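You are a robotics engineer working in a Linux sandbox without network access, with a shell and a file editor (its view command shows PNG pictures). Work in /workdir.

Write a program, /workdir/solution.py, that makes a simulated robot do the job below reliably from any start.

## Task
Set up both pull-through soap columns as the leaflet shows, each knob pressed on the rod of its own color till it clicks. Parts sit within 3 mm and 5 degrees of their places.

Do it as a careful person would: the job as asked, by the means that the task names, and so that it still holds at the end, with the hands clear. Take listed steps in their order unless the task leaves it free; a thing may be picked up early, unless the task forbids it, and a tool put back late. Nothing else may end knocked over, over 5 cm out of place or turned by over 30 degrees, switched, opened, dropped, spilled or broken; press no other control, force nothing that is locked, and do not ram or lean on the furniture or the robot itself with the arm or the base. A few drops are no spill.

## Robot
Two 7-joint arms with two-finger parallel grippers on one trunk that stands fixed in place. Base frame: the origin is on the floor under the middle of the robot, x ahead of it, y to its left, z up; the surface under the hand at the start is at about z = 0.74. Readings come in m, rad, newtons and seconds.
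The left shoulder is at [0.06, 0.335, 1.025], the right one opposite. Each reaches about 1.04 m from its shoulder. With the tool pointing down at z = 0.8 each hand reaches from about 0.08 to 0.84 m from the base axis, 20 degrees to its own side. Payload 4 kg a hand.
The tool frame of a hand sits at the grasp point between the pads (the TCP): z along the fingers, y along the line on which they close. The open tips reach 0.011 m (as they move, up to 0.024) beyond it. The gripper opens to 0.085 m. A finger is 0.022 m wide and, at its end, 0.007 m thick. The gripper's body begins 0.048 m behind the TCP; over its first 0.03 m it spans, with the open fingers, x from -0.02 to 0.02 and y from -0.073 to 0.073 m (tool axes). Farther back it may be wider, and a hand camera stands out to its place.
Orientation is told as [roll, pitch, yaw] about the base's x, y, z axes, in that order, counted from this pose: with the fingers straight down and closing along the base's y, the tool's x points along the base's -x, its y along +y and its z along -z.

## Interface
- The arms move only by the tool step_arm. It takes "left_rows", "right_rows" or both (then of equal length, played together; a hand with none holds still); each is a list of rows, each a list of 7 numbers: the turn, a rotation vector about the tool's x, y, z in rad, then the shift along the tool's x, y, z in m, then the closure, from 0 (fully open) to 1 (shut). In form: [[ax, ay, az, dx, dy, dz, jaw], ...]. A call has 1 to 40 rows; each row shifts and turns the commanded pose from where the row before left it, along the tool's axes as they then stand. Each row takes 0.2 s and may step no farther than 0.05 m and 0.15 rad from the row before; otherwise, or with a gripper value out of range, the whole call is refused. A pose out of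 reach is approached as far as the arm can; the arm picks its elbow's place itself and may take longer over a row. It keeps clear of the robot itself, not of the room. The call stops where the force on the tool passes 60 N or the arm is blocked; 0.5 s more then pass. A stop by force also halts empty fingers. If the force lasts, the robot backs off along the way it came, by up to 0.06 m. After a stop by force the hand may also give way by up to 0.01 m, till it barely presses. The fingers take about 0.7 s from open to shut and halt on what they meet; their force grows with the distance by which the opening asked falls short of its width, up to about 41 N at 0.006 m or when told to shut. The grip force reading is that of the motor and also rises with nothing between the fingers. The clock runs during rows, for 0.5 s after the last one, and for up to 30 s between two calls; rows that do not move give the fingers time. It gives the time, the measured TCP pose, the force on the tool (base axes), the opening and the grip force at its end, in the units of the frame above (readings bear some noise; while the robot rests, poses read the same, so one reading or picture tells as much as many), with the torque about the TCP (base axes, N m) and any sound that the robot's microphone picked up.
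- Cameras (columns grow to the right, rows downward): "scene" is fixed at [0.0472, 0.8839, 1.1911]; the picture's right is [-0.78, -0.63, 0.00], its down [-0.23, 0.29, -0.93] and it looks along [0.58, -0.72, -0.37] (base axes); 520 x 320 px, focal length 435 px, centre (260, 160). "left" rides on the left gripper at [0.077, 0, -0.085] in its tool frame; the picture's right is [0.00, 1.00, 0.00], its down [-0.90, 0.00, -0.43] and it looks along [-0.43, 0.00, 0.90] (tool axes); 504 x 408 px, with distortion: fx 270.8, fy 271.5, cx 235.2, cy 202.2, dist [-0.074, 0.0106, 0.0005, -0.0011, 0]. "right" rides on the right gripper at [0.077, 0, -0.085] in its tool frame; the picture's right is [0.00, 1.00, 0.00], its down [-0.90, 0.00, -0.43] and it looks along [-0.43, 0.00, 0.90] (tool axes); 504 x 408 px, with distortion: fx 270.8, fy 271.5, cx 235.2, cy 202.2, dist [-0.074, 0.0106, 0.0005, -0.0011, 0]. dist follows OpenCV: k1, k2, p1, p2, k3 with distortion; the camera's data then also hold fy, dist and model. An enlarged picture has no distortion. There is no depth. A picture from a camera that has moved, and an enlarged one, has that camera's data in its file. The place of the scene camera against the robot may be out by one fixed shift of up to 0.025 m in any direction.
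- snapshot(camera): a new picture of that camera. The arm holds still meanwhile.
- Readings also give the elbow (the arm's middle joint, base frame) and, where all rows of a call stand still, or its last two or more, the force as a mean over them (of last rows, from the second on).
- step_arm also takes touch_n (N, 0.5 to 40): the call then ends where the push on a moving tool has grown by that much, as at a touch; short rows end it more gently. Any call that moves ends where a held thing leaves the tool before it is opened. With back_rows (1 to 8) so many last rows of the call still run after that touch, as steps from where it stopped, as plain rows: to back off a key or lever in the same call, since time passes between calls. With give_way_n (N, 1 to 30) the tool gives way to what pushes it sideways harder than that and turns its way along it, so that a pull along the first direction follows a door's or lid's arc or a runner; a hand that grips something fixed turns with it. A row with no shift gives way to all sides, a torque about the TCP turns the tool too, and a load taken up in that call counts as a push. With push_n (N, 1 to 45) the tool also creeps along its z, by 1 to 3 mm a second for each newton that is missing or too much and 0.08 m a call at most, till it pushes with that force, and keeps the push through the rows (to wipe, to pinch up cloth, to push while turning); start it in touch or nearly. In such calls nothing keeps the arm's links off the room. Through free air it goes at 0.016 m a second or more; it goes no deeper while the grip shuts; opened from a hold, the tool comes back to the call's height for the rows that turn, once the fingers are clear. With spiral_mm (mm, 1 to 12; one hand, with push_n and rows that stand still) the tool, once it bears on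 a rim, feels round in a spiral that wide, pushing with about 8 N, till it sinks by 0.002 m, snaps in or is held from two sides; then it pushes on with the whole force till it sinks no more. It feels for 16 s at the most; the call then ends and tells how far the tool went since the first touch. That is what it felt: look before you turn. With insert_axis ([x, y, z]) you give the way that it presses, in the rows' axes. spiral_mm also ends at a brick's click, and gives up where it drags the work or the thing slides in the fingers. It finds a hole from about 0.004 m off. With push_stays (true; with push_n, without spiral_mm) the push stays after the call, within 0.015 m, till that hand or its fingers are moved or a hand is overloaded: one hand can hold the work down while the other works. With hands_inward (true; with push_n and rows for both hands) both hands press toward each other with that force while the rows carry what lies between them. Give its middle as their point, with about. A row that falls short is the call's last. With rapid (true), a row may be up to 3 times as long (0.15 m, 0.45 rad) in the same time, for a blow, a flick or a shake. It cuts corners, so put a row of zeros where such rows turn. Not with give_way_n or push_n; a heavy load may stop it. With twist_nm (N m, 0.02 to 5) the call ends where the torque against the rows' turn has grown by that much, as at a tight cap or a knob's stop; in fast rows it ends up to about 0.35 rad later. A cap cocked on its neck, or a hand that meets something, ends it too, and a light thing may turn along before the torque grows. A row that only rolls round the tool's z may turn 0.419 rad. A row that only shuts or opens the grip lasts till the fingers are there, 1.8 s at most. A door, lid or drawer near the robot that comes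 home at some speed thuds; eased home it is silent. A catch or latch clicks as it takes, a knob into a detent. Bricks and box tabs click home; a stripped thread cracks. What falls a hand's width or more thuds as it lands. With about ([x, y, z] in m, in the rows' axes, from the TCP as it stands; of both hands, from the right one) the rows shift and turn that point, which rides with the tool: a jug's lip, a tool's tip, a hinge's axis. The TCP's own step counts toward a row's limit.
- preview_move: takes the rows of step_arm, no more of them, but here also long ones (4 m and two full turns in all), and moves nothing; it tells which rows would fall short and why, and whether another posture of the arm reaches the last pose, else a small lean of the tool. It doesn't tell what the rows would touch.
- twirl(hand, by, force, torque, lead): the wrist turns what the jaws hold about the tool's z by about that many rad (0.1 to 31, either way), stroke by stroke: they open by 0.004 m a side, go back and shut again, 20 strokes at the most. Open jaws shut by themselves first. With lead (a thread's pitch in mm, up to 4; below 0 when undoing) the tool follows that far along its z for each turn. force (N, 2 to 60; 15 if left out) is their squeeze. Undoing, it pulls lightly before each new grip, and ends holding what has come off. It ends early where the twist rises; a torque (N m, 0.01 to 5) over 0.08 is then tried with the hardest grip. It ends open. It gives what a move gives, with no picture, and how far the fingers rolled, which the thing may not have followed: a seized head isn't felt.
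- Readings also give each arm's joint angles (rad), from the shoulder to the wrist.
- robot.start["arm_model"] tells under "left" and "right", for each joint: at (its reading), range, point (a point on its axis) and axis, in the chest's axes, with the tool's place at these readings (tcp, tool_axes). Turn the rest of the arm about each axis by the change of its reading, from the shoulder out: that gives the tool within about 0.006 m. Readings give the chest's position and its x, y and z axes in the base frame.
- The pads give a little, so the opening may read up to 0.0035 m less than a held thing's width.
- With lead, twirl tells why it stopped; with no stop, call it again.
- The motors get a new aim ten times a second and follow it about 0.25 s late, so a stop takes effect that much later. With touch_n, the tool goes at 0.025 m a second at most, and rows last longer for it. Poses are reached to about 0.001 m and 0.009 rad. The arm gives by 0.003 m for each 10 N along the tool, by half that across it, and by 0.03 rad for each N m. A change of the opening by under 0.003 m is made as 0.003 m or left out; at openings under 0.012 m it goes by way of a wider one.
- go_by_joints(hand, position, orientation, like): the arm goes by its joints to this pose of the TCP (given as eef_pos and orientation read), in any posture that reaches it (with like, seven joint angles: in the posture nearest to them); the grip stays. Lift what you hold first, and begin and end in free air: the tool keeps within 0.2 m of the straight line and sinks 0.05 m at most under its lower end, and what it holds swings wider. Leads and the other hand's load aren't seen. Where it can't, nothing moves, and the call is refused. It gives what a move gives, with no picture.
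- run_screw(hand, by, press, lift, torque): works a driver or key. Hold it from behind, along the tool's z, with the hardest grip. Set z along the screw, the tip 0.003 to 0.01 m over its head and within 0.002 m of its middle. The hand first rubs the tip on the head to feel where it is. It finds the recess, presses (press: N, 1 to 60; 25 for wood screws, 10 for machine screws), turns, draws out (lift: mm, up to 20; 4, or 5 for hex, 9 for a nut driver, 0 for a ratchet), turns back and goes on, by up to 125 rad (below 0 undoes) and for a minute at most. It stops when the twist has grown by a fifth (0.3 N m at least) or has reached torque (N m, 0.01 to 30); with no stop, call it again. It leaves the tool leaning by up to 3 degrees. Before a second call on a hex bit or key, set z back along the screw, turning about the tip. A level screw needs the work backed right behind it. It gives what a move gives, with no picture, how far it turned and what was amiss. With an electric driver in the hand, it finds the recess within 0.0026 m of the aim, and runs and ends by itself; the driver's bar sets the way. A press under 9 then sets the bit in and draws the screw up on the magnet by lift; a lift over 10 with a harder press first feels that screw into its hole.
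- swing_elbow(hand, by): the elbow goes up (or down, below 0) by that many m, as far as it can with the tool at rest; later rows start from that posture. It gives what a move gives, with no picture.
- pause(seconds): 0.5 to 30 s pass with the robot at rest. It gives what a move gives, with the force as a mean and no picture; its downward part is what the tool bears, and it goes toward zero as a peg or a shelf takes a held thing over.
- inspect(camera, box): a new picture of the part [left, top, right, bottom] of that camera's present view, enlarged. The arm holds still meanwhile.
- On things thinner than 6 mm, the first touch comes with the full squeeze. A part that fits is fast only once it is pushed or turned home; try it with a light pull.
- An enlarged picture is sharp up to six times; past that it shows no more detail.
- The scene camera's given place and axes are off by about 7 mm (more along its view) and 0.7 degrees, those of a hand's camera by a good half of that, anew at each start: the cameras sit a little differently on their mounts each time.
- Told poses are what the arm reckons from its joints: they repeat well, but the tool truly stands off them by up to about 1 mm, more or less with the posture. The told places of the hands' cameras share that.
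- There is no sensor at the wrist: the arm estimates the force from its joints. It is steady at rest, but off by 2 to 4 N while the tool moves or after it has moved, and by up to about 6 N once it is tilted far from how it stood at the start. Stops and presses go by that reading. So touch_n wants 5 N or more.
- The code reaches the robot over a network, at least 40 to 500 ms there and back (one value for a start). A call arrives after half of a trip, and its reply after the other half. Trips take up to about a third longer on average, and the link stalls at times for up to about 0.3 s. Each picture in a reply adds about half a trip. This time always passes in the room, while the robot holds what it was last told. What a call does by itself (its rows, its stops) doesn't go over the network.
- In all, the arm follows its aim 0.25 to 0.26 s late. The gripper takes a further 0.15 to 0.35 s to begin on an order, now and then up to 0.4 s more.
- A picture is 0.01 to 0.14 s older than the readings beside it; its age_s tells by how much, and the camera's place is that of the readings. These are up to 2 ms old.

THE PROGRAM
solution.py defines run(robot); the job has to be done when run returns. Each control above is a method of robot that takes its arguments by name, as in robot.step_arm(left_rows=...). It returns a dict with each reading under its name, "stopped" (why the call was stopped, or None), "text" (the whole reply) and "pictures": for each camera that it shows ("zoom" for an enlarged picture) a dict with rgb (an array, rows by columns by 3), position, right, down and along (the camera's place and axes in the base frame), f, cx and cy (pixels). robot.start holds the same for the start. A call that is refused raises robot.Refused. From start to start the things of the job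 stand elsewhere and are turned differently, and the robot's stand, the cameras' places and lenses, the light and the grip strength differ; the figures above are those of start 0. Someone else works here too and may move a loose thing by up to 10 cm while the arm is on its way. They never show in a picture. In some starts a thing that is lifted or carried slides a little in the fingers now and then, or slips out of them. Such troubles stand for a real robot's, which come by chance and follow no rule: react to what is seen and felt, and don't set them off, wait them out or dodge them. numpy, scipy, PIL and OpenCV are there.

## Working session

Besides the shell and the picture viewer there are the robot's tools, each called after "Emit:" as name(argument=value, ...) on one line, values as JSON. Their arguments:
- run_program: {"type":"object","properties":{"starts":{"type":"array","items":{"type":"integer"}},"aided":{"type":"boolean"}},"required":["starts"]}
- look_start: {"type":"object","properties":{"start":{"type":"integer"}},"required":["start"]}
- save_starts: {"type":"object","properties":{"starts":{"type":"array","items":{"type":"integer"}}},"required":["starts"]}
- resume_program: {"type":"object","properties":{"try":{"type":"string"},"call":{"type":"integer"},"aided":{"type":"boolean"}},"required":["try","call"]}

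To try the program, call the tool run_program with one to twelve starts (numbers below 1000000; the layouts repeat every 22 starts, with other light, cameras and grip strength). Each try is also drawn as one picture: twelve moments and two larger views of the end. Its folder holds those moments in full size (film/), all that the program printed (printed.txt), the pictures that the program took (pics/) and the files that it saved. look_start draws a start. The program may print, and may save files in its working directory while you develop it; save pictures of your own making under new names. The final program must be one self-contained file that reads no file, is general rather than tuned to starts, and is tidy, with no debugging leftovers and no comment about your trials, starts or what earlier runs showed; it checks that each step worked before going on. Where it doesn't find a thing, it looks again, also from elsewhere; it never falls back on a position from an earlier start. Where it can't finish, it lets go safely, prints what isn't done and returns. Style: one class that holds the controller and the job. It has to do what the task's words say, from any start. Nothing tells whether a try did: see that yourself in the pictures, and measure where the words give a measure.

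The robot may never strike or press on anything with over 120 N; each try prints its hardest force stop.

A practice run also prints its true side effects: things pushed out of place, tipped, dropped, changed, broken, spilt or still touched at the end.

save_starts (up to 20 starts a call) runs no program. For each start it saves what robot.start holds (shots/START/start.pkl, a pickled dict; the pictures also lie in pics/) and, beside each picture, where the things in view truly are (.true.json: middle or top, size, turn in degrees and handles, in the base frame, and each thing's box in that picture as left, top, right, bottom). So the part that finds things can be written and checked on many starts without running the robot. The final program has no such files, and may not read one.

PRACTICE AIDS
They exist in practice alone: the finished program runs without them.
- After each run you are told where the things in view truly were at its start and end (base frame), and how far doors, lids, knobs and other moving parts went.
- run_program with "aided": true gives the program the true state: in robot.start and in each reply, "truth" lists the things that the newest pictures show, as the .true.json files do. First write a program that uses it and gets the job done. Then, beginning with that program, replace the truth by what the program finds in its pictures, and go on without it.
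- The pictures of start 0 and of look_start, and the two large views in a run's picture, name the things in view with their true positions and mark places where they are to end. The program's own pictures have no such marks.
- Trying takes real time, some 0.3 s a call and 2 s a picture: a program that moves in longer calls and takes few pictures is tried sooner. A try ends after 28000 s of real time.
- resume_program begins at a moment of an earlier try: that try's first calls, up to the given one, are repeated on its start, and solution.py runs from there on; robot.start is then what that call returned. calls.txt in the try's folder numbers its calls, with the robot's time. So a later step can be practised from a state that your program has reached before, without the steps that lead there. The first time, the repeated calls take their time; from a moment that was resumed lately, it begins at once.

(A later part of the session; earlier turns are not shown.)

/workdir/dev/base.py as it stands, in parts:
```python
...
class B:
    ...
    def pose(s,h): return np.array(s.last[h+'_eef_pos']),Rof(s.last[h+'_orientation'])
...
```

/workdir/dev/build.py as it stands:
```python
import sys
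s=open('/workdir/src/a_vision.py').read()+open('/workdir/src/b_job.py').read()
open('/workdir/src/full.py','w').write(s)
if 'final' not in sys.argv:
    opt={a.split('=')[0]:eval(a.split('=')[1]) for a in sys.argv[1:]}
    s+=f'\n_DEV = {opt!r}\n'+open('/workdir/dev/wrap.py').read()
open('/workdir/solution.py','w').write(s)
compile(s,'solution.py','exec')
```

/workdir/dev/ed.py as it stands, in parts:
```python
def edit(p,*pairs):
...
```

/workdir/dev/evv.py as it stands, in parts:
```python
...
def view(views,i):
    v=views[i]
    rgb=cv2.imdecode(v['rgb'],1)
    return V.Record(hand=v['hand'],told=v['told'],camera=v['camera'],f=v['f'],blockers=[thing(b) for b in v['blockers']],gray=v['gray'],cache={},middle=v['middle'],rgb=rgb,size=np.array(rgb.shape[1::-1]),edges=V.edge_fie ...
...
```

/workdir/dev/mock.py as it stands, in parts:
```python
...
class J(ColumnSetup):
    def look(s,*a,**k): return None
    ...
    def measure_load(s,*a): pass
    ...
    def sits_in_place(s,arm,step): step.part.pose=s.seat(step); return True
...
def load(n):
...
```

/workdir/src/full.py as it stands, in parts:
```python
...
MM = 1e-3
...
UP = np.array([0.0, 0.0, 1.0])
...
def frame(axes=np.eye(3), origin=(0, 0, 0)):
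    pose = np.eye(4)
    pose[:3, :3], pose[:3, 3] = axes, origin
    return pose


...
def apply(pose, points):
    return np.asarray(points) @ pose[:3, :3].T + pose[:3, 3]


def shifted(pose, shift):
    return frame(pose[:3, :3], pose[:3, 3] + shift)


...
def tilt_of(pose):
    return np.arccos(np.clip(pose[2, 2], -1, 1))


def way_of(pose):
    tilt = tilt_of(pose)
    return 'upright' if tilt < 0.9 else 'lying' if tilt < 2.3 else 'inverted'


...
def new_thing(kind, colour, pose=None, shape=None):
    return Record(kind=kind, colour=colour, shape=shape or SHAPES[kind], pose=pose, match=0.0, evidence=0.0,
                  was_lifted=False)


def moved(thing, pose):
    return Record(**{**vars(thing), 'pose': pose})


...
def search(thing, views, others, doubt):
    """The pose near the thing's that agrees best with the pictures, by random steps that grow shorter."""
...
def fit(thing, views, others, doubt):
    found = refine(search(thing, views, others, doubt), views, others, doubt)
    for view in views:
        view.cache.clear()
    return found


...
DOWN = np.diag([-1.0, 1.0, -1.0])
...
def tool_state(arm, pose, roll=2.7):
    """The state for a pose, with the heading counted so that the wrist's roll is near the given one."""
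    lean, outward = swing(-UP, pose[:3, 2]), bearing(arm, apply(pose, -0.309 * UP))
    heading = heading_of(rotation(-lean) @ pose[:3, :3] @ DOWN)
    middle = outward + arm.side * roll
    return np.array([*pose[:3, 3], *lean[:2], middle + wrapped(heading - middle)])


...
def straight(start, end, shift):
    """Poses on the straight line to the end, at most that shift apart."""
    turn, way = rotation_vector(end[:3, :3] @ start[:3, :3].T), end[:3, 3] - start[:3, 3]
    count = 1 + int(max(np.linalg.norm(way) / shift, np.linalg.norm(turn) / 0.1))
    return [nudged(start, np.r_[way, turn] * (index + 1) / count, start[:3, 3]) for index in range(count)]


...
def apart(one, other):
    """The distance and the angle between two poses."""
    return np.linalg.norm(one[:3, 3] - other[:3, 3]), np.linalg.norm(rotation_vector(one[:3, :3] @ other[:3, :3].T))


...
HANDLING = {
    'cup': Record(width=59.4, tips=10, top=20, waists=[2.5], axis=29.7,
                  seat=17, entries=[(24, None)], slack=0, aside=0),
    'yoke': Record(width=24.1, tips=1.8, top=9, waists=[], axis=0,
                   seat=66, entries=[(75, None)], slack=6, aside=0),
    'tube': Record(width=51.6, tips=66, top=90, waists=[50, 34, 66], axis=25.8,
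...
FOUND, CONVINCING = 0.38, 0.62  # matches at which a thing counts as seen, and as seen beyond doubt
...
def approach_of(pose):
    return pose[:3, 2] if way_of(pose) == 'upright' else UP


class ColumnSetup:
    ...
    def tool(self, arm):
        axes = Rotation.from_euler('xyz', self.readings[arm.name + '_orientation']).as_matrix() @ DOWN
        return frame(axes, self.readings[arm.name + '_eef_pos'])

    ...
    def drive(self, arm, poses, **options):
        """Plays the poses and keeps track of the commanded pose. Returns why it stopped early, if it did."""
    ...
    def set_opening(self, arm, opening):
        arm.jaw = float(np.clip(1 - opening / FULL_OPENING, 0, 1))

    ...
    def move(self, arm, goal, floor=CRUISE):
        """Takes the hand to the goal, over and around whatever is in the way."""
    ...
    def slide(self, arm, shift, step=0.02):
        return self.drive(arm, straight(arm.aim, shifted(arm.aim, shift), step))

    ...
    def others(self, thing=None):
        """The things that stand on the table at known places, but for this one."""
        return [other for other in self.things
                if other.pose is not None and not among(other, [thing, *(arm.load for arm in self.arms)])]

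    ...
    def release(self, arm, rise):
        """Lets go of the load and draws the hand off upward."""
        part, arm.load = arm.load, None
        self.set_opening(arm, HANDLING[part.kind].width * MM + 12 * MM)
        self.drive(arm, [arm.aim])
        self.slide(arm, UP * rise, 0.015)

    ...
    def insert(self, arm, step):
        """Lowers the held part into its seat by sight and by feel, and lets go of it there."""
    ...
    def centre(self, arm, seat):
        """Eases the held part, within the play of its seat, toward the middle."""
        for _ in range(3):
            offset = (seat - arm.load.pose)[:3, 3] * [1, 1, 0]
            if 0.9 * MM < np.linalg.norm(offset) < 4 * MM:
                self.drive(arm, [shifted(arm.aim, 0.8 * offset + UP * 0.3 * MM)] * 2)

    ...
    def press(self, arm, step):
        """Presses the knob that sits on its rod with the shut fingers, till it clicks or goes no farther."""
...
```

View /workdir/runs/022_start51/film.png

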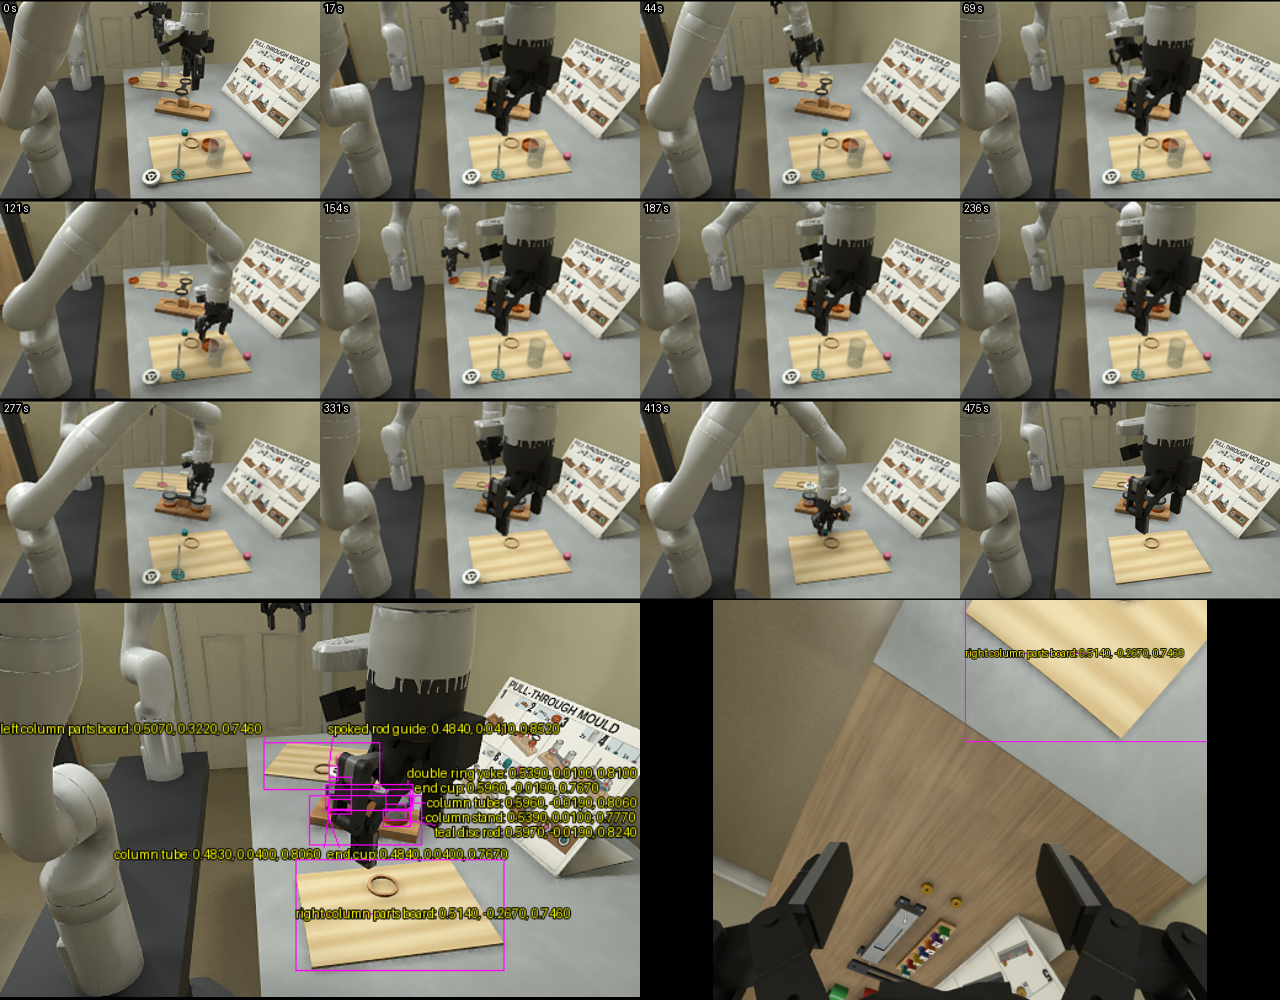

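```bash
cd /workdir && cat dev/wrap.py; cat dev/off4.py; awk '{print $1,$2,$4}' runs/022_start50/calls.txt | sed -n '300,420p' | tr '\n' ';'
```

```text
# ================= DEV ONLY =================
import pickle as _pk, time as _tm, traceback as _tb, sys as _sys
_D = Record(log=open('log.txt', 'w', buffering=1), ev=[], n=0, t0=_tm.time(), job=None, truth=[], seen={}, depth=0)
def _say(*a): print(f"{_D.job.readings['clock'] if _D.job else 0:6.1f}", *a, file=_D.log)
def _ps(p): return None if p is None else f"{(p[:3,3]*1e3).round(1).tolist()} t{np.degrees(tilt_of(p)):.1f} h{np.degrees(heading_of(p)):.1f}"
class _Proxy:
    def __init__(s, r): s._r = r; s.start = r.start; s.Refused = r.Refused; s.calls = 0
    def __getattr__(s, name):
        def f(**k):
            s.calls += 1
            try: r = getattr(s._r, name)(**k)
            except s._r.Refused as e: _say('REFUSED', name, e); raise
            if r.get('truth'):
                _D.truth = r['truth']
                for t in _D.truth:
                    old = _D.seen.setdefault(t['name'], []); c = np.array([*t['centre'], t.get('tilt', 0) / 1000])
                    if not any(np.linalg.norm(c - o) < 0.004 for o in old) and not any(a.load and a.load.kind in t['name'] for a in (_D.job.arms if _D.job else [])):
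                        if _D.job.surveys and _D.job.arms[0].mount is not None: _say('  TRUTH', t['name'], t['centre'], t.get('tilt'))
                        old.append(c)
            if name == 'inspect': _D.n += 1
            elif name == 'preview_move':
                if 'every row' not in r['text']: _say('  preview', r['text'][:200].replace('\n', ' '))
            else:
                h = 'left' if 'left_rows' in k or k.get('hand') == 'left' else 'right'
                extra = [l for l in r['text'].split('\n') if not l.startswith(('clock', 'left', 'right', 'chest'))]
                _say(f"  #{s.calls} {h[0]} n{len(k.get(h+'_rows', []))}", {a: b for a, b in k.items() if 'rows' not in a} or '', (np.array(r[h+'_eef_pos'])*1e3).round(1).tolist(), 'F', list(map(float,r[h+'_wrist_force'])), 'w', round(r[h+'_width']*1e3, 1), 'j', np.round(r[h+'_joint angles'], 1).tolist(), *extra, *[l[:90] for l in r['text'].split('\n') if 'out of reach' in l])
            return r
        return f
_nv = new_view
def new_view(picture, hand, blockers):
    v = _nv(picture, hand, blockers); v.index = _D.n; return v
_fit = fit
def _lite(t): return dict(kind=t.kind, colour=t.colour, pose=t.pose, solids=t.shape.solids if t.kind == 'hand' else None)
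_D.views = {}
def fit(thing, views, others, doubt):
    r = _fit(thing, views, others, doubt)
    f = _sys._getframe(1)
    while f.f_code.co_name.startswith('<'): f = f.f_back
    for v in views: _D.views[v.index] = dict(told=v.told, camera=v.camera, f=v.f, middle=v.middle, gray=v.gray, hand=v.hand, blockers=[_lite(b) for b in v.blockers], rgb=cv2.imencode('.png', v.rgb)[1] if v.index not in _D.views else _D.views[v.index]['rgb'])
    _D.ev.append(dict(who=f.f_code.co_name, clock=_D.job.readings['clock'], start=_lite(thing), pose=r.pose, match=r.match, evidence=r.evidence, views=[v.index for v in views], others=[_lite(o) for o in others], doubt=doubt, truth=[t for t in _D.truth if thing.kind in t['name']]))
    if f.f_code.co_name in ('locate_stand', 'entries', 'sits_in_place', 'calibrate', 'is_yoke_level', 'check_seated'):
        rel = inverse(_D.job.stand.pose) @ r.pose
        _say(f'  fit[{len(_D.ev)-1}]', f.f_code.co_name, thing.kind, f'm{r.match:.2f}', 'rel', _ps(rel))
    return r
def _wrap(name, after):
    old = getattr(ColumnSetup, name)
    def f(self, *a, **k):
        t = _tm.process_time(); r = old(self, *a, **k); m = after(self, r, *a)
        if m is not None: _say(name, m, f'[{_tm.process_time()-t:.1f}s ev{len(_D.ev)}]')
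        return r
    setattr(ColumnSetup, name, f)
_wrap('survey', lambda s, r: ''.join(f"\n   {t.kind} {t.colour} m{t.match:.2f} {_ps(t.pose)}" for t in s.things))
_wrap('calibrate', lambda s, r, a: f"{a.name} {(a.mount[:3,3]*1e3).round(1)} {(rotation_vector(a.mount[:3,:3])*1e3).round(1)} {_ps(s.stand.pose)}")
def _err(t):
    c = [q for q in _D.truth if t.kind in q['name'] and 'board' not in q['name'] and not (t.kind == 'rod' and 'guide' in q['name'])]
    if not c: return ''
    q = min(c, key=lambda q: np.linalg.norm(centre_of(t) - q['centre']))
    return f" ERR {((centre_of(t) - q['centre']) * 1e3).round().astype(int).tolist()} tilt {q.get('tilt')}"
_wrap('measure', lambda s, r, p, v: f"{p.kind} m{r.match:.2f} {_ps(r.pose)}" + _err(r))
_wrap('find', lambda s, r, p, v, *a: f"{p.kind} m{r.match:.2f} {_ps(r.pose)}" if r else f'{p.kind} NONE')
_wrap('plan', lambda s, r, p, st, _: f"{p.kind} {r.arm.name} cost {r.cost:.2f} lean {np.degrees(tilt_of(r.hold@frame(DOWN))):.0f} open {r.opening*1e3:.0f} roll {roll_of(r.arm,r.pick):.1f}->{roll_of(r.arm,r.place):.1f} {'seat' if r.goal.step else 'spot '+_ps(r.goal.pose)}" if r else 'NONE')
_wrap('measure_load', lambda s, r, a: f"{a.load.kind} m{max(e['match'] for e in _D.ev[-22:] if e['who']=='measure_load' and e['clock']==_D.ev[-1]['clock']):.2f} in tool {_ps(frame(DOWN)@inverse(a.hold))}" + _err(a.load))
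_wrap('sits_in_place', lambda s, r, a, st: f"{st.kind} {r}")
_rel = ColumnSetup.release
def _release(self, arm, *a):
    _say('release', arm.load.kind, 'rel', _ps(inverse(self.stand.pose) @ arm.load.pose)); return _rel(self, arm, *a)
ColumnSetup.release = _release
_adv = ColumnSetup.advance
def _advance(self, step):
    _say('=== advance', step.kind, step.colour, step.pocket, f'real {_tm.time()-_D.t0:.0f}')
    try: return _adv(self, step)
    except Exception as e: _say('TROUBLE', repr(e), '' if isinstance(e, RuntimeError) else _tb.format_exc()); raise
ColumnSetup.advance = _advance
_en = ColumnSetup.entries
def _entries(self, arm, step):
    r = _en(self, arm, step)
    if step.kind == 'tube' and _DEV.get('offset') and step.attempts == 1:
        a = _D.g.uniform(0, 6.28); r[0] = r[0] + np.array([np.cos(a), np.sin(a), 0]) * _DEV['offset'] * MM; _say('FORCED OFFSET', np.degrees(a - heading_of(self.stand.pose)).round() % 360)
    return r
ColumnSetup.entries = _entries
import resource as _rs, os as _os
_pt = ColumnSetup.place_things
def _place(self, things, views, keep=False):
    if not keep and self.surveys > 1 and len(things) > 5:
        _pk.dump(dict(things=self.things, table=self.table, steps=self.steps, truth=_D.truth, views=[Record(**{**vars(v), 'edges': None, 'rgb': cv2.imencode('.png', v.rgb)[1]}) for v in views]), open(f'survey{self.surveys}.pkl', 'wb'))
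    return _pt(self, things, views, keep)
ColumnSetup.place_things = _place
_mv = ColumnSetup.move
def _move(self, arm, goal, *a):
    # forced drops for practice
    k = next((i for i, st in enumerate(self.steps) if not st.done), -1)
    if arm.load and k in _D.drops and _sys._getframe(1).f_code.co_name == 'insert':
        _D.cut = _D.drops.pop(k)
    return _mv(self, arm, goal, *a)
ColumnSetup.move = _move
_rows = as_rows
def as_rows(start, poses, jaw):
    rows = _rows(start, poses, jaw)
    if _D.cut is not None:
        at = int(_D.cut * len(rows)); _D.cut = None; rows = rows[:at + 4]
        w = HANDLING[next(a for a in _D.job.arms if a.load).load.kind].width * MM
        for r in rows[at:]: r[6] = 1 - (w + 0.012) / 0.085
        rows += [[0.] * 6 + [rows[-1][6]]] * 3; _say('FORCED DROP')
    return rows
def run(robot):
    _g = np.random.default_rng(int(abs(np.sum(robot.start['right_eef_pos'])) * 1e4) + _DEV.get('seed', 0)); _D.cut = None; _D.g = _g
    _D.drops = {int(k): _g.uniform(*_DEV.get('when', (0.25, 0.8))) for k in _g.permutation(_DEV.get('among', 11))[:_DEV.get('drops', 0)]}
    try:
        _D.job = ColumnSetup(_Proxy(robot))
        if _DEV.get('steps'): _D.job.steps = _D.job.steps[:_DEV['steps']]
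        _D.job.run()
    except Exception: print(_tb.format_exc()[-900:]); _say(_tb.format_exc())
    finally:
        _pk.dump((_D.ev, _D.views), open('ev.pkl', 'wb')); _say(f"END real {_tm.time()-_D.t0:.0f} cpu {_tm.process_time():.0f} rss {_rs.getrusage(0).ru_maxrss//1024}")
import glob,pickle,sys,numpy as np
sys.path[:0]=['/workdir/src']
from full import *
rows={}
for f in sorted(sum([glob.glob(f'/workdir/runs/{p}_*/ev.pkl') for p in sys.argv[1:]],[])):
    ev,vw=pickle.load(open(f,'rb'))
    for e in ev:
        if e['who']=='sits_in_place':
            k=e['start']['kind']; top=UP*HANDLING[k].top*MM; d=(apply(e['pose'],top)-apply(e['start']['pose'],top))*1e3
            rows.setdefault(k,[]).append((np.hypot(*d[:2]),abs(d[2]),np.degrees(tilt_of(e['pose'])),-e['match']))
for k,v in rows.items():
    v=np.array(v); s=-np.sort(-v,0); print(k,len(v),'lat med',np.median(v[:,0]).round(1),s[:4,0].round(1),'dz',s[:4,1].round(1),'tilt',s[:4,2].round(1),'match',-s[:4,3].round(2))
300 403.2 step_arm;301 403.2 inspect;302 403.5 inspect;303 407.7 step_arm;304 407.7 preview_move;305 410.5 step_arm;306 410.6 inspect;307 410.7 inspect;308 412.1 preview_move;309 413.9 step_arm;310 413.9 inspect;311 414.1 inspect;312 415.6 preview_move;313 416.6 step_arm;314 418.4 step_arm;315 420.2 step_arm;316 421.4 step_arm;317 425.6 step_arm;318 425.7 inspect;319 425.9 inspect;320 426.1 inspect;321 427.3 step_arm;322 428.5 step_arm;323 431.2 step_arm;324 434.8 step_arm;325 435.6 step_arm;326 435.6 inspect;327 436.7 step_arm;328 437.7 step_arm;329 439.5 step_arm;330 440.9 step_arm;331 440.9 inspect;332 441.2 inspect;333 441.7 preview_move;334 445.1 step_arm;335 445.2 inspect;336 445.3 inspect;337 447.1 preview_move;338 448.6 step_arm;339 448.7 inspect;340 448.8 inspect;341 455.0 step_arm;342 459.6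 step_arm;343 460.6 step_arm;344 463.4 step_arm;345 463.5 inspect;346 463.6 inspect;347 463.8 inspect;348 466.2 step_arm;349 466.3 inspect;350 466.4 inspect;351 466.5 inspect;352 469.0 step_arm;353 469.1 inspect;354 469.2 inspect;355 469.3 inspect;356 471.5 step_arm;357 471.6 inspect;358 471.7 inspect;359 471.9 inspect;360 473.5 step_arm;361 476.3 step_arm;362 476.4 inspect;363 476.5 inspect;364 476.6 inspect;365 479.1 step_arm;366 479.1 inspect;367 479.3 inspect;368 479.4 inspect;369 481.8 step_arm;370 481.9 inspect;371 482.0 inspect;372 482.2 inspect;373 484.8 step_arm;374 484.9 inspect;375 485.0 inspect;376 485.1 inspect;377 492.1 step_arm;378 492.2 preview_move;379 496.8 step_arm;380 496.9 inspect;381 497.0 inspect;382 498.6 preview_move;383 500.2 step_arm;384 500.2 inspect;385 500.4 inspect;386 501.9 preview_move;387 502.9 step_arm;388 504.7 step_arm;389 506.5 step_arm;390 507.9 step_arm;391 512.7 step_arm;392 512.7 inspect;393 512.9 inspect;394 513.1 inspect;395 514.2 step_arm;396 515.4 step_arm;397 518.0 step_arm;398 521.9 step_arm;399 522.6 step_arm;400 522.7 inspect;401 523.8 step_arm;402 524.9 step_arm;403 526.3 step_arm;404 526.4 inspect;405 526.6 inspect;406 530.5 step_arm;407 530.6 inspect;408 530.7 inspect;409 530.8 inspect;410 532.8 step_arm;411 532.9 inspect;412 533.0 inspect;413 533.1 inspect;414 535.6 step_arm;415 535.6 inspect;416 535.8 inspect;417 535.9 inspect;418 538.1 step_arm;419 538.2 inspect;420 538.3 inspect;
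```

```bash
cd /workdir && ls runs/022_start51/pics | tail -6; ls runs/022_start50/pics | tail -4; python - <<'E'
import json,glob
f=sorted(glob.glob('/workdir/shots/6/pics/*scene.true.json'))[0]
print(json.load(open(f))[:2] if isinstance(json.load(open(f)),list) else str(json.load(open(f)))[:700])
import cv2,numpy as np
ims=[]
for r in ('022_start51','022_start50'):
    p=sorted(glob.glob(f'/workdir/runs/{r}/pics/*.png'),key=lambda s:int(s.split('/')[-1].split('_')[0]))
    print(len(p))
    ims.append(np.hstack([cv2.resize(cv2.imread(x),(504,408)) for x in p[-2:]]))
cv2.imwrite('/workdir/dev/m.png',np.vstack(ims))
E
```

```text
384_zoom.json
384_zoom.png
389_zoom.json
389_zoom.png
390_zoom.json
390_zoom.png
745_zoom.json
745_zoom.png
746_zoom.json
746_zoom.png
{'time_s': 0.0, 'things': [{'name': 'column stand', 'centre': [0.573, 0.121, 0.777], 'size': [0.24, 0.104, 0.075], 'yaw': 108.0, 'tilt': 0, 'foot_top_z': [0.74, 0.815], 'box': [218, 177, 269, 217]}, {'name': 'double ring yoke', 'centre': [0.633, 0.478, 0.75], 'size': [0.196, 0.068, 0.009], 'yaw': -122.0, 'tilt': 0, 'foot_top_z': [0.746, 0.755], 'box': [114, 226, 188, 253]}, {'name': 'end cup', 'centre': [0.388, 0.301, 0.756], 'size': [0.059, 0.059, 0.02], 'yaw': 105.0, 'tilt': 0, 'foot_top_z': [0.746, 0.766], 'box': [253, 225, 274, 242]}, {'name': 'column tube', 'centre': [0.488, 0.505, 0.791], 'size': [0.052, 0.052, 0.09], 'yaw': 56.0, 'tilt': 0, 'foot_top_z': [0.746, 0.836], 'box': [173, 2
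141
379
```

View /workdir/dev/m.png

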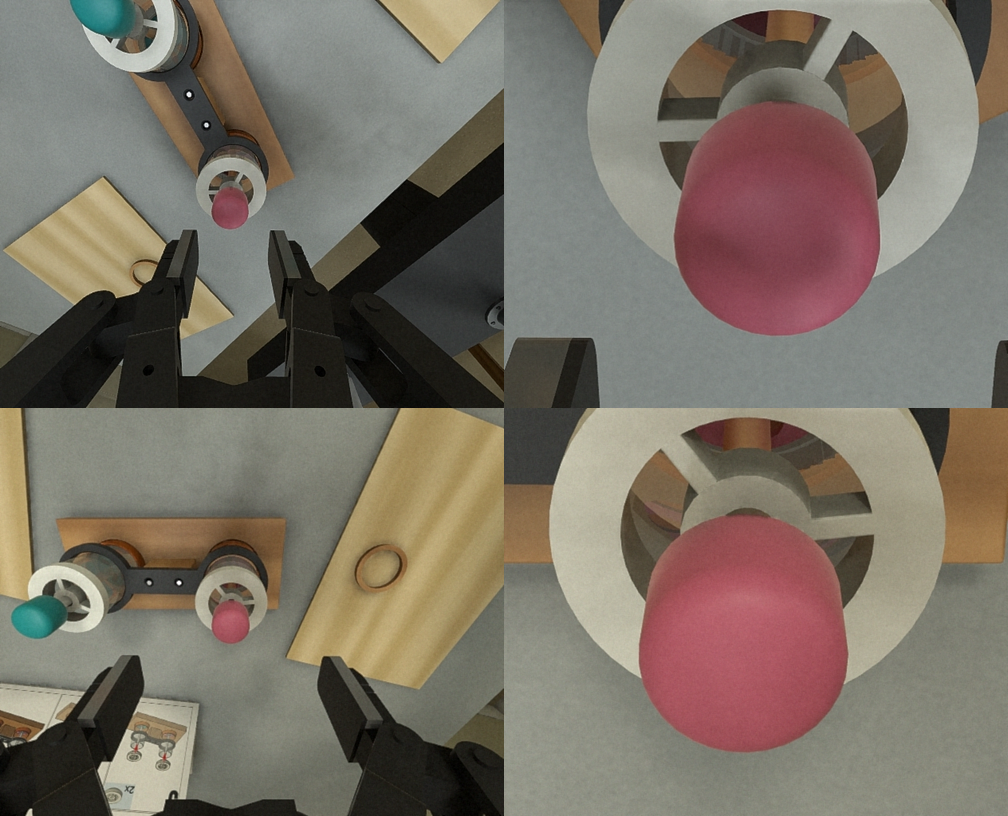

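```bash
cd /workdir && cat dev/off3.py; cat dev/evv.py; grep -E -A14 "heard" runs/020_start34/log.txt | cut -c1-200 | sed -n 1,60p | grep -vE "^--" | tail -32
```

```text
import glob,re,sys,numpy as np
np.set_printoptions(precision=2,suppress=True)
rows={}
for f in sorted(sum([glob.glob(f'/workdir/runs/{p}_*/log.txt') for p in sys.argv[1:]],[])):
    rel=None; ent=None
    for l in open(f):
        m=re.search(r'entries (rod top|\w+) m\S+ rel (\[.*?\])',l)
        if m: ent=np.array(eval(m.group(2)))
        m=re.search(r'release (\w+) rel (\[.*?\]) t(\S+)',l)
        if m: rel=(m.group(1),np.array(eval(m.group(2))),float(m.group(3)))
        m=re.search(r'sits_in_place (\w+) m\S+ rel (\[.*?\])',l)
        if m and rel and rel[0]==m.group(1):
            p=np.array(eval(m.group(2))); s=np.sign(p[0])*64*(rel[0]!='yoke'); a=rel[1][:2]-[s,0]; b=p[:2]-[s,0]
            if np.linalg.norm(a)<6 and np.linalg.norm(b)<6: rows.setdefault(rel[0],[]).append((*a,*b,rel[2],rel[1][2]-p[2]))
            rel=None
for k,v in rows.items():
    v=np.array(v); a,b=v[:,:2].ravel(),v[:,2:4].ravel(); r=np.hypot(v[:,2],v[:,3])
    print(k,len(v),'release rms',a.std().round(2),'final rms',b.std().round(2),'corr',np.corrcoef(a,b)[0,1].round(2),'slope',(a@b/(a@a)).round(2),'resid',(b-a*(a@b/(a@a))).std().round(2),'tilt',np.median(v[:,4]).round(2),'dz',v[:,5].mean().round(1),v[:,5].std().round(1),'worst',np.sort(r)[::-1][:4].round(1))
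"""usage: evv.py RUN idx... : overlay of fit events -> dev/m.png"""
import sys,pickle,numpy as np,cv2
sys.path[:0]=['/workdir/src','/workdir/dev']
import full as V
from mont import mont
def load(run):
    return pickle.load(open(f'/workdir/runs/{run}/ev.pkl','rb'))
def thing(d,pose=None):
    sh=None
    if d['kind']=='hand':
        sh=V.model(d['solids']/np.array([1e-3]*6+[1]))
    return V.new_thing(d['kind'],d['colour'],d['pose'] if pose is None else pose,sh)
def view(views,i):
    v=views[i]
    rgb=cv2.imdecode(v['rgb'],1)
    return V.Record(hand=v['hand'],told=v['told'],camera=v['camera'],f=v['f'],blockers=[thing(b) for b in v['blockers']],gray=v['gray'],cache={},middle=v['middle'],rgb=rgb,size=np.array(rgb.shape[1::-1]),edges=V.edge_field(V.smoothed(rgb)),novel=True)
def draw(vw,t,others,col=(0,255,0),im=None):
    im=vw.rgb.copy() if im is None else im
    p=V.trace(t,vw,others)
    if p:
        for u in p.pixels[:p.count]: cv2.circle(im,(int(u[0]*16),int(u[1]*16)),14,col,-1,cv2.LINE_AA,4)
    return im
if __name__=='__main__':
    ev,views=load(sys.argv[1]); ims=[]; cols=3; scale=1
    for a in sys.argv[2:]:
        if a.startswith('c'): cols=int(a[1:]); continue
        if a.startswith('s'): scale=float(a[1:]); continue
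        raw=a.endswith('r'); e=ev[int(a.rstrip('r'))]
        for i in e['views']:
            vw=view(views,i)
            im=vw.rgb.copy() if raw else draw(vw,thing(e['start'],e['pose']),[thing(o) for o in e['others']])
            cv2.putText(im,f"{a} {e['who']} {e['start']['kind']} {e['match']:.2f}",(4,16),0,0.55,(255,255,0),2)
            ims.append(im)
    mont(ims,cols,'/workdir/dev/m.png',scale)
 549.9   #318 r n15 {'touch_n': 18} [529.6, 44.0, 905.9] F [-0.7, 0.7, -0.2] w 24.8 j [0.7, 0.8, 0.1, 1.2, -0.0, 1.2, 1.8] heard: snap stopped in row 15 (right hand): the force on the tool changed by 
 553.7   #319 r n1  [528.2, 43.1, 906.3] F [0.1, 1.1, -2.1] w 24.8 j [0.7, 0.8, 0.1, 1.2, -0.0, 1.2, 1.8]
 554.8 measure_load knob m0.91 in tool [-1.3, -1.4, -27.5] t6.7 h0.1 ERR [-1, -1, 0] tilt 2 [0.1s ev261]
 554.8 release knob rel [-64.3, -0.2, 138.7] t4.1 h-143.4
 554.8   TRUTH teal knob [0.527, 0.042, 0.888] 0
 554.8   #321 r n1  [528.4, 43.2, 906.5] F [-0.6, 1.2, -1.6] w 37.4 j [0.7, 0.8, 0.1, 1.2, -0.0, 1.2, 1.8]
 556.9   #322 r n4  [528.4, 43.7, 964.1] F [-2.5, -0.9, -1.5] w 37.4 j [0.7, 0.7, 0.1, 1.1, -0.0, 1.3, 1.8]
 558.5   fit[261] locate_stand stand m0.84 rel [-0.1, -0.1, -0.0] t0.1 h0.0
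 558.5   fit[263] sits_in_place knob m0.89 rel [-65.5, 2.3, 137.4] t0.2 h0.0
 558.5 sits_in_place knob True [0.2s ev264]
 558.5 === advance knob pink 1 real 998
 558.5 plan knob right cost 1.74 lean 12 open 42 roll 0.4->0.8 seat [0.2s ev264]
 558.5   #326 r n14  [451.4, -35.7, 930.1] F [-2.8, 0.6, -0.7] w 42.2 j [0.8, 0.6, -0.1, 1.5, 0.4, 1.2, 2.5]
 564.4 measure knob m0.90 [453.1, -56.9, 745.4] t23.4 h-0.2 ERR [-1, -2, 0] tilt 24 [1.1s ev282]
 564.4 plan knob right cost 1.66 lean 12 open 42 roll 0.5->0.8 seat [0.4s ev282]
 592.0   #345 r n15 {'touch_n': 18} [489.5, 168.2, 907.3] F [-2.5, -0.2, 15.3] w 24.8 j [0.9, 0.8, -0.1, 1.1, 0.2, 1.1, 2.2] heard: snap
 595.9   #346 r n1  [489.5, 168.1, 907.4] F [-1.8, 0.3, 13.3] w 24.8 j [0.9, 0.8, -0.1, 1.1, 0.2, 1.1, 2.2]
 597.0 measure_load knob m0.85 in tool [-3.1, -0.8, -30.1] t11.9 h0.0 ERR [-1, -1, 0] tilt 2 [0.1s ev304]
 597.0   #348 r n2  [488.8, 167.2, 907.4] F [-1.5, 1.6, 11.8] w 24.8 j [0.9, 0.8, -0.1, 1.1, 0.2, 1.1, 2.2]
 599.0   #349 r n2  [488.6, 166.3, 907.3] F [-1.1, 2.3, 11.8] w 24.8 j [0.9, 0.8, -0.1, 1.1, 0.2, 1.1, 2.2]
 600.2 release knob rel [64.6, -0.0, 136.5] t1.7 h-98.8
 600.2   TRUTH pink knob [0.494, 0.165, 0.888] 0
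 600.2   #350 r n1  [488.1, 166.1, 907.7] F [-1.6, 0.5, -0.7] w 36.6 j [0.9, 0.8, -0.1, 1.1, 0.2, 1.1, 2.2]
 602.6   #351 r n4  [487.6, 163.8, 954.1] F [-1.9, -0.1, -3.7] w 36.6 j [0.9, 0.8, -0.1, 1.0, 0.2, 1.2, 2.3]
 604.4   fit[304] locate_stand stand m0.84 rel [0.2, 0.0, 0.1] t0.0 h0.1
 604.4   fit[305] sits_in_place knob m0.94 rel [61.9, -0.1, 136.7] t0.4 h0.0
 604.4 sits_in_place knob True [0.2s ev306]
 604.4   #354 r n22  [421.0, -518.5, 1088.1] F [-1.1, -1.9, -1.3] w 85.1 j [-0.2, 0.2, 0.4, 1.5, -0.1, 1.5, 2.7]
 611.0   #355 r n2  [419.9, -519.8, 1079.7] F [-1.9, -2.1, -0.9] w 85.1 j [-0.2, 0.2, 0.4, 1.5, -0.1, 1.4, 2.7]
 612.4 END real 1120 cpu 67 rss 250
```

```bash
cd /workdir && cat > dev/off5.py <<'E'
import glob,re,sys,numpy as np
sys.path[:0]=['/workdir/src','/workdir/dev']
import full as V, evv
np.set_printoptions(precision=1,suppress=True)
rows=[]
for f in sorted(sum([glob.glob(f'/workdir/runs/{p}_*/log.txt') for p in sys.argv[1:]],[])):
    run=f.split('/')[-2]; ev,views=evv.load(run); L=open(f).read().split('\n')
    for i,l in enumerate(L):
        if 'release knob' in l:
            j=max(k for k in range(i) if 'measure_load knob' in L[k]); 
            if not any('heard' in x for x in L[j-4:j]): continue
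            n=int(re.search(r'ev(\d+)',L[j]).group(1)); e=ev[n-1]
            m=next(x for x in L[i:] if 'sits_in_place knob m' in x); fe=ev[int(re.search(r'fit\[(\d+)',m).group(1))]
            seat=fe['start']['pose']; final=(V.apply(fe['pose'],V.UP*.012)-V.apply(seat,V.UP*.012))*1e3
            pos=lambda k:np.array(eval(re.search(r'(\[[^\]]*\]) F',next(x for x in L[k::-1] if ' F ' in x)).group(1)))
            shift=pos(i)-pos(j)
            vw=evv.view(views,e['views'][0])
            g=V.new_thing('knob',e['start']['colour'],seat)
            r=V.fit(g,[vw],[],V.SEATED_DOUBT)
            pred=(V.apply(r.pose,V.UP*.012)-V.apply(seat,V.UP*.012))*1e3
            free=(V.apply(e['pose'],V.UP*.012)-V.apply(seat,V.UP*.012))*1e3
            F=re.search(r' F (\[.*?\])',next(x for x in L[j::-1] if ' F ' in x)).group(1)
            rows.append([*(pred+shift)[:2],*(free+shift)[:2],*final[:2],*pred[:2]])
            print(run[4:],f'm{r.match:.2f}',(pred+shift)[:2],'free',(free+shift)[:2],'final',final,'shift',shift[:2],F)
r=np.array(rows); print('resid seated',(r[:,:2]-r[:,4:6]).std(),'free',(r[:,2:4]-r[:,4:6]).std(),'final',r[:,4:6].std(),'before centring',r[:,6:].std())
E
OMP_NUM_THREADS=1 python dev/off5.py 019 020
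```

```text
start34 m0.84 [ 0.3 -0.3] free [ 0.5 -0.7] final [-1.7 -2.1  0.5] shift [0. 0.] [0.1, 1.1, -2.1]
start34 m0.83 [-0.1  0.1] free [-0.1 -0. ] final [ 0.8 -1.9 -0.3] shift [-0.9 -1.8] [-1.8, 0.3, 13.3]
start35 m0.80 [-0.4  0.7] free [-0.7  0.9] final [-1.7 -0.8 -0.2] shift [0. 0.] [-0.1, -1.5, 1.5]
start35 m0.78 [-0.   0.6] free [-0.3  0.9] final [-0.5  0.7 -0.1] shift [0. 0.] [0.2, -1.1, 16.3]
start36 m0.79 [0.1 0.6] free [0.2 0.6] final [-1.6 -0.1  0.2] shift [ 1.6 -0.3] [0.5, 0.2, -0.4]
start36 m0.78 [0.  0.4] free [0.  0.6] final [ 0.2  0.5 -0. ] shift [ 0.3 -0.4] [1.4, 0.6, 16.2]
start37 m0.87 [-0.7  0.6] free [-0.6  0.6] final [-0.4  0.8 -0.5] shift [ 0.4 -1.3] [-1.0, 0.1, 13.7]
start37 m0.90 [ 0.4 -0.5] free [ 0.2 -0.8] final [ 0.6 -0.4  0.5] shift [-0.7  1.3] [-1.5, -0.3, 13.9]
start38 m0.76 [0.2 0.1] free [0.2 0.1] final [1.4 1.6 0.7] shift [-0.5 -0.8] [1.5, -2.1, 12.6]
start38 m0.82 [ 0.8 -0.5] free [ 0.5 -0.8] final [ 1.4 -1.  -0.1] shift [-0.7  1. ] [-0.7, 0.5, 16.0]
start39 m0.82 [-0.3  0.8] free [-0.3  0.8] final [-1.9 -0.6 -0.1] shift [0. 0.] [0.9, 0.1, -2.4]
start39 m0.88 [ 0.1 -0.3] free [-0.  0.] final [-0.9 -1.2 -0. ] shift [0. 0.] [0.2, -1.8, -0.6]
start40 m0.84 [-0.4  0. ] free [-0.3 -0. ] final [ 0.6 -0.3  0.1] shift [-2.3 -0.6] [-1.2, 0.5, 21.6]
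start40 m0.82 [0.3 0.2] free [0.4 0. ] final [ 0.6 -0.6 -0.1] shift [-0.5  1. ] [-0.6, -0.1, 15.9]
start41 m0.87 [-0.5  0.2] free [-0.7  0.4] final [-0.4  0.9  0.5] shift [-0.1 -1.3] [-0.4, 0.2, 16.1]
start41 m0.85 [-0.6 -0.1] free [-0.5 -0. ] final [-0.5 -0.7  0.6] shift [0. 0.] [0.0, 1.6, 13.7]
resid seated 0.95163435778572 free 0.961569698568782 final 1.030039823577998 before centring 0.9801085834328728
```

```bash
cd /workdir && cat dev/ed.py && cat > dev/e1.py <<'E'
import sys; sys.path.insert(0,'/workdir/dev')
from ed import edit
edit('b',
("""    return pose[:3, 2] if way_of(pose) == 'upright' else UP
""","""    return pose[:3, 2] if way_of(pose) == 'upright' else UP


def backed_off(part, pick, more=0.0):
    \"\"\"The tool's pose on its way to the pick at which the fingers are clear of the part, or that much farther back.\"\"\"
    facts = HANDLING[part.kind]
    depth = facts.top - facts.tips if way_of(part.pose) == 'upright' else facts.width / 2 + 12
    return shifted(pick, approach_of(part.pose) * ((depth + 10) * MM + more))
"""),
("""            arm, approach, facts = plan.arm, approach_of(part.pose), HANDLING[part.kind]
            rise = (22 + (facts.top - facts.tips if way_of(part.pose) == 'upright' else facts.width / 2 + 12)) * MM
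            hover = shifted(plan.pick, approach * rise)
""","""            arm, hover = plan.arm, backed_off(part, plan.pick, 0.012)
"""),
("""        near = shifted(plan.pick, approach * (rise - 0.012))
        self.drive(arm, straight(arm.aim, near, 0.008))
        lag = (self.tool(arm) - arm.aim)[:3, 3]
        late = shifted(plan.pick, approach * 0.004 - lag)
""","""        self.grip(arm, part, plan)
        self.slide(arm, UP * 0.025, 0.009)
        return arm

    def grip(self, arm, part, plan):
        \"\"\"Lowers the open hand over the part and shuts it.\"\"\"
        self.drive(arm, straight(arm.aim, backed_off(part, plan.pick), 0.008))
        lag = (self.tool(arm) - arm.aim)[:3, 3]
        late = shifted(plan.pick, approach_of(part.pose) * 0.004 - lag)
"""),
("""        arm.heading, part.was_lifted = tool_state(arm, plan.place)[5], True
        self.slide(arm, UP * 0.025, 0.009)
        return arm
""","""        arm.heading, part.was_lifted = tool_state(arm, plan.place)[5], True
"""),
("""            self.slide(arm, UP * 0.002)
            self.measure_load(arm)
        self.centre(arm, goal.pose)
""","""            self.slide(arm, UP * 0.002)
        else:
            self.centre(arm, goal.pose)
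"""),
("""    def is_at_seat(self, step, pose, slack=1.0):
""","""    def true_up(self, arm, step):
        \"\"\"Grips the knob anew and eases it to the middle, if pressing it on has pushed its rod aside.\"\"\"
        knob = step.part
        for _ in range(3):
            self.sits_in_place(arm, step, 0.45)
            is_aside = self.is_at_seat(step, knob.pose, 2) and not self.is_at_seat(step, knob.pose, 0.45)
            plan = is_aside and self.plan(knob, step, 2)
            if not plan or plan.arm is not arm or not plan.goal.step:
                return
            self.set_opening(arm, plan.opening)
            self.move(arm, backed_off(knob, plan.pick, 0.012), 0)
            self.grip(arm, knob, plan)
            self.centre(arm, self.seat(step))
            self.release(arm, 0.055)

    def is_at_seat(self, step, pose, slack=1.0):
"""),
("""    def sits_in_place(self, arm, step):
        part = step.part
        whole = self.look(arm)
""","""    def sits_in_place(self, arm, step, slack=1.0):
        \"\"\"Whether the part is seen in its seat; if it is seen off it, that pose is noted.\"\"\"
        part, whole = step.part, self.look(arm)
"""),
("""        guess = moved(part, part.pose)
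        guess.colour = None
        found = fit(guess, [self.look(arm, [part], 0.01)], self.others(part), (0.0015, 0.002, 0.02, 0.02))
        if found.match > FOUND and not self.is_at_seat(step, found.pose):
            part.pose = found.pose
        return found.match > FOUND and self.is_at_seat(step, found.pose)
""","""        guess = new_thing(part.kind, None, part.pose)
        found = fit(guess, [self.look(arm, [part], 0.01)], self.others(part), (0.0015, 0.002, 0.02, 0.02))
        if found.match > FOUND and not self.is_at_seat(step, found.pose, slack):
            part.pose = found.pose
        return found.match > FOUND and self.is_at_seat(step, found.pose, slack)
"""),
("""        if step.kind == 'knob' and not step.clicked:
            self.press(arm, step)
""","""        if step.kind == 'knob' and not step.clicked:
            self.press(arm, step)
        if step.kind == 'knob':
            self.true_up(arm, step)
"""))
edit('w',("lambda s, r, a, st: f\"{st.kind} {r}\")","lambda s, r, a, st, *_: f\"{st.kind} {r}\")"))
E
python dev/e1.py && python dev/build.py && cat dev/mock.py | head -70
```

```text
def edit(p,*pairs):
    p={'a':'/workdir/src/a_vision.py','b':'/workdir/src/b_job.py','w':'/workdir/dev/wrap.py'}.get(p,p); s=open(p).read()
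    for q in pairs:
        if len(q)==3:
            i=s.index(q[0]); j=s.index(q[1],i); s=s[:i]+q[2]+s[j:]
        else:
            assert s.count(q[0])==1,(s.count(q[0]),q[0]); s=s.replace(*q)
    open(p,'w').write(s)
import sys,time,pickle; sys.path[:0]=['/workdir/dev','/workdir/src']
import full as S
from full import *
from data import truth
class Mock:
    class Refused(Exception): pass
    def __init__(s,n):
        s.start=pickle.load(open(f'/workdir/shots/{n}/start.pkl','rb')); s.r=dict(s.start); s.job=None; s.t=0; s.floor=None
    def step_arm(s,touch_n=None,**k):
        (key,rows),=k.items(); h=key[:-5]; arm=[a for a in s.job.arms if a.name==h][0]; T=s.job.tool(arm); assert 0<len(rows)<=40,len(rows)
        for r in rows:
            assert np.linalg.norm(r[:3])<=.15 and np.linalg.norm(r[3:6])<=.05 and 0<=r[6]<=1,r
            T=T@frame(rotation(r[:3]),r[3:6]); s.worst=max(getattr(s,'worst',0),np.linalg.norm(apply(T,-.309*UP)-arm.shoulder))
        s.t+=.2*len(rows)+.6
        roll=arm.side*(tool_state(arm,T)[5]-bearing(arm,apply(T,-.309*UP)))
        w=.085*(1-rows[-1][6])
        if w==0: w=s.width
        s.r.update({h+'_eef_pos':T[:3,3],h+'_orientation':Rotation.from_matrix(T[:3,:3]@DOWN).as_euler('xyz'),h+'_width':w,h+'_joint angles':[0]*6+[2.9-roll],'stopped':None,'text':'click'})
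        return s.r
    def preview_move(s,**k):
        (key,rows),=k.items(); assert 0<len(rows)<=40,len(rows); return {'text':'every row is in reach'}
    def pause(s,**k): return s.r
    def go_by_joints(s,**k): return s.r
class J(ColumnSetup):
    def look(s,*a,**k): return None
    def locate(s,*a): pass
    def survey(s): raise SystemExit('survey')
    def is_yoke_level(s,*a): return True
    def locate_stand(s,*a): pass
    def measure_load(s,*a): pass
    def entries(s,arm,step): return [apply(s.stand.pose,[step.pocket*POCKET,0,h*MM]) for h,_ in HANDLING[step.kind].entries]
    def sits_in_place(s,arm,step): step.part.pose=s.seat(step); return True
    def fetch(s,part,step):
        s.robot.width=HANDLING[part.kind].width*MM; a=super().fetch(part,step); p=s.last
        s.msg+=f" {part.kind[0]}{a.name[0].upper()}{np.degrees(tilt_of(p.hold@frame(DOWN))):.0f}{'' if p.goal.step else '*'}/{p.cost:.1f}"; return a
    def plan(s,*a): s.last=super().plan(*a); return s.last
def load(n):
    r=Mock(n); j=J(r); r.job=j; j.msg=f'{n}'; j.surveys=1
    W,j.table=pickle.load(open('/workdir/dev/worlds.pkl','rb'))[n]; j.is_stale=False
    for w in W:
        w=Record(**{**vars(new_thing(*w[:3])),'match':w[3]})
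        t=[t for t in j.things if t.kind==w.kind and t.pose is None and (t.colour==w.colour)]
        if not t: continue
        if n==11 and w.kind=='tube' and w.match<.3: w.pose=frame(origin=np.array([q for q in truth(n) if 'tube' in q['name'] and q['centre'][1]<0][0]['centre'])-[0,0,.045])
        if w.kind=='knob' and w.colour=='pink' and n in(15,16): w.pose=frame(rotation(UP*(1.5 if n==15 else -.3))@rotation([0,1.66,0])); w.pose[:3,3]=np.array([q for q in truth(n) if 'pink knob' in q['name']][0]['centre'])-w.pose[:3,2]*.011
        if w.kind in PARTS and way_of(w.pose)=='lying': w=settled(w,[b for b in j.others() if b.kind=='board'])
        if w.kind=='yoke': w=settled(w,[b for b in j.others() if b.kind=='board'])
        j.adopt(t[0],w)
    return r,j
if __name__=='__main__':
  for n in map(int,sys.argv[1:]):
    r,j=load(n); t=time.time()
    try: j.run()
    except SystemExit: pass
    print(j.msg,f'sim {r.t:.0f} cpu {time.time()-t:.0f} reach {r.worst:.3f}',flush=True)
```

```bash
cd /workdir && cat > dev/e2.py <<'E'
import sys; sys.path.insert(0,'/workdir/dev')
from ed import edit
edit('b',
("""            if not plan or plan.arm is not arm or not plan.goal.step:
                return
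""","""            if not plan or not plan.goal.step:
                break
            arm = plan.arm
"""),
("""            self.release(arm, 0.055)
""","""            self.release(arm, 0.055)
        return arm
"""),
("""        \"\"\"Grips the knob anew and eases it to the middle, if pressing it on has pushed its rod aside.\"\"\"
""","""        \"\"\"If pressing the knob on has pushed its rod aside, grips it anew and eases it back. Returns the arm above it.\"\"\"
"""),
("""            self.true_up(arm, step)
""","""            arm = self.true_up(arm, step)
"""))
edit('/workdir/dev/mock.py',("def sits_in_place(s,arm,step): step.part.pose=s.seat(step); return True",
"""def sits_in_place(s,arm,step,*a):
        step.part.pose=s.seat(step)
        if a and not hasattr(step,'x'): step.x=1; step.part.pose=shifted(step.part.pose,[.002,0,0]); return False
        return True
    def grip(s,arm,part,plan):
        if sys._getframe(1).f_code.co_name=='true_up': s.msg+=f" T{arm.name[0]}{np.degrees(tilt_of(plan.hold@frame(DOWN))):.0f}/{np.degrees(apart(plan.pick,s.last0.place)[1]):.0f}"
        else: s.last0=plan
        return super().grip(arm,part,plan)"""))
E
python dev/e2.py && python dev/build.py && OMP_NUM_THREADS=1 python dev/mock.py 0 1 2 3 4 5 6 7 8 9 10 2>&1 | grep -v Both | sed 's/.* g\(.\)[0-9/.*]* k/k/' 
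```

```text
kR0/0.6 Tr0/0 kR12/1.5 Tr12/0 sim 304 cpu 9 reach 0.703
kR0/0.7 Tr0/0 kR0/0.7 Tr0/0 sim 316 cpu 9 reach 0.677
kR12/1.4 Tr0/12 kR0/1.1 Tr0/0 sim 306 cpu 9 reach 0.681
kR0/0.9 Tr0/0 kR0/0.7 Tr0/0 sim 310 cpu 9 reach 0.710
kR0/0.7 Tr0/0 kR0/0.7 Tr0/0 sim 311 cpu 9 reach 0.679
kR0/0.7 Tr0/0 kR0/0.8 Tr0/0 sim 311 cpu 8 reach 0.697
kR0/0.8 Tr0/0 kR12/1.5 Tr12/30 sim 304 cpu 8 reach 0.710
kR0/0.6 Tr0/0 kR0/0.6 Tr0/0 sim 311 cpu 8 reach 0.683
kR0/0.6 Tr0/0 kR22/1.9 Tr0/22 sim 311 cpu 9 reach 0.691
kR0/0.7 Tr0/0 kR0/0.6 Tr0/0 sim 309 cpu 8 reach 0.718
kR0/0.7 Tr0/0 kR0/1.2 Tr0/0 sim 313 cpu 8 reach 0.717
```

```bash
cd /workdir && OMP_NUM_THREADS=1 python dev/mock.py 11 12 13 14 15 16 17 18 19 20 21 2>&1 | grep -v Both | sed 's/.* g\(.\)[0-9/.*]* k/k/' 
```

```text
kR0/0.6 Tr0/0 kR0/0.7 Tr0/0 sim 306 cpu 9 reach 0.715
kR0/1.2 Tr0/0 kR12/1.3 Tr0/12 sim 305 cpu 10 reach 0.707
kR0/0.6 Tr0/0 kR0/0.8 Tr0/0 sim 311 cpu 10 reach 0.704
kR0/0.7 Tr0/0 kR0/0.7 Tr0/0 sim 305 cpu 9 reach 0.688
kR0/0.7 Tr0/0 kR58*/2.3 kL0/1.1 Tl0/0 sim 340 cpu 10 reach 0.709
kR12/1.4 Tr12/0 kR90*/1.0 kR58*/1.1 kL0/0.6 Tl0/0 sim 364 cpu 13 reach 0.690
kR0/0.6 Tr0/0 kR0/0.7 Tr0/0 sim 311 cpu 8 reach 0.693
kR0/0.4 Tr0/0 kR0/0.6 Tr0/0 sim 307 cpu 9 reach 0.717
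kR0/0.7 Tr0/0 kR0/0.1 Tr0/0 sim 319 cpu 9 reach 0.700
kL0/1.2 Tl0/0 kR0/0.7 Tr0/0 sim 319 cpu 9 reach 0.678
kR0/0.7 Tr0/0 kR0/0.6 Tr0/0 sim 314 cpu 9 reach 0.654
```

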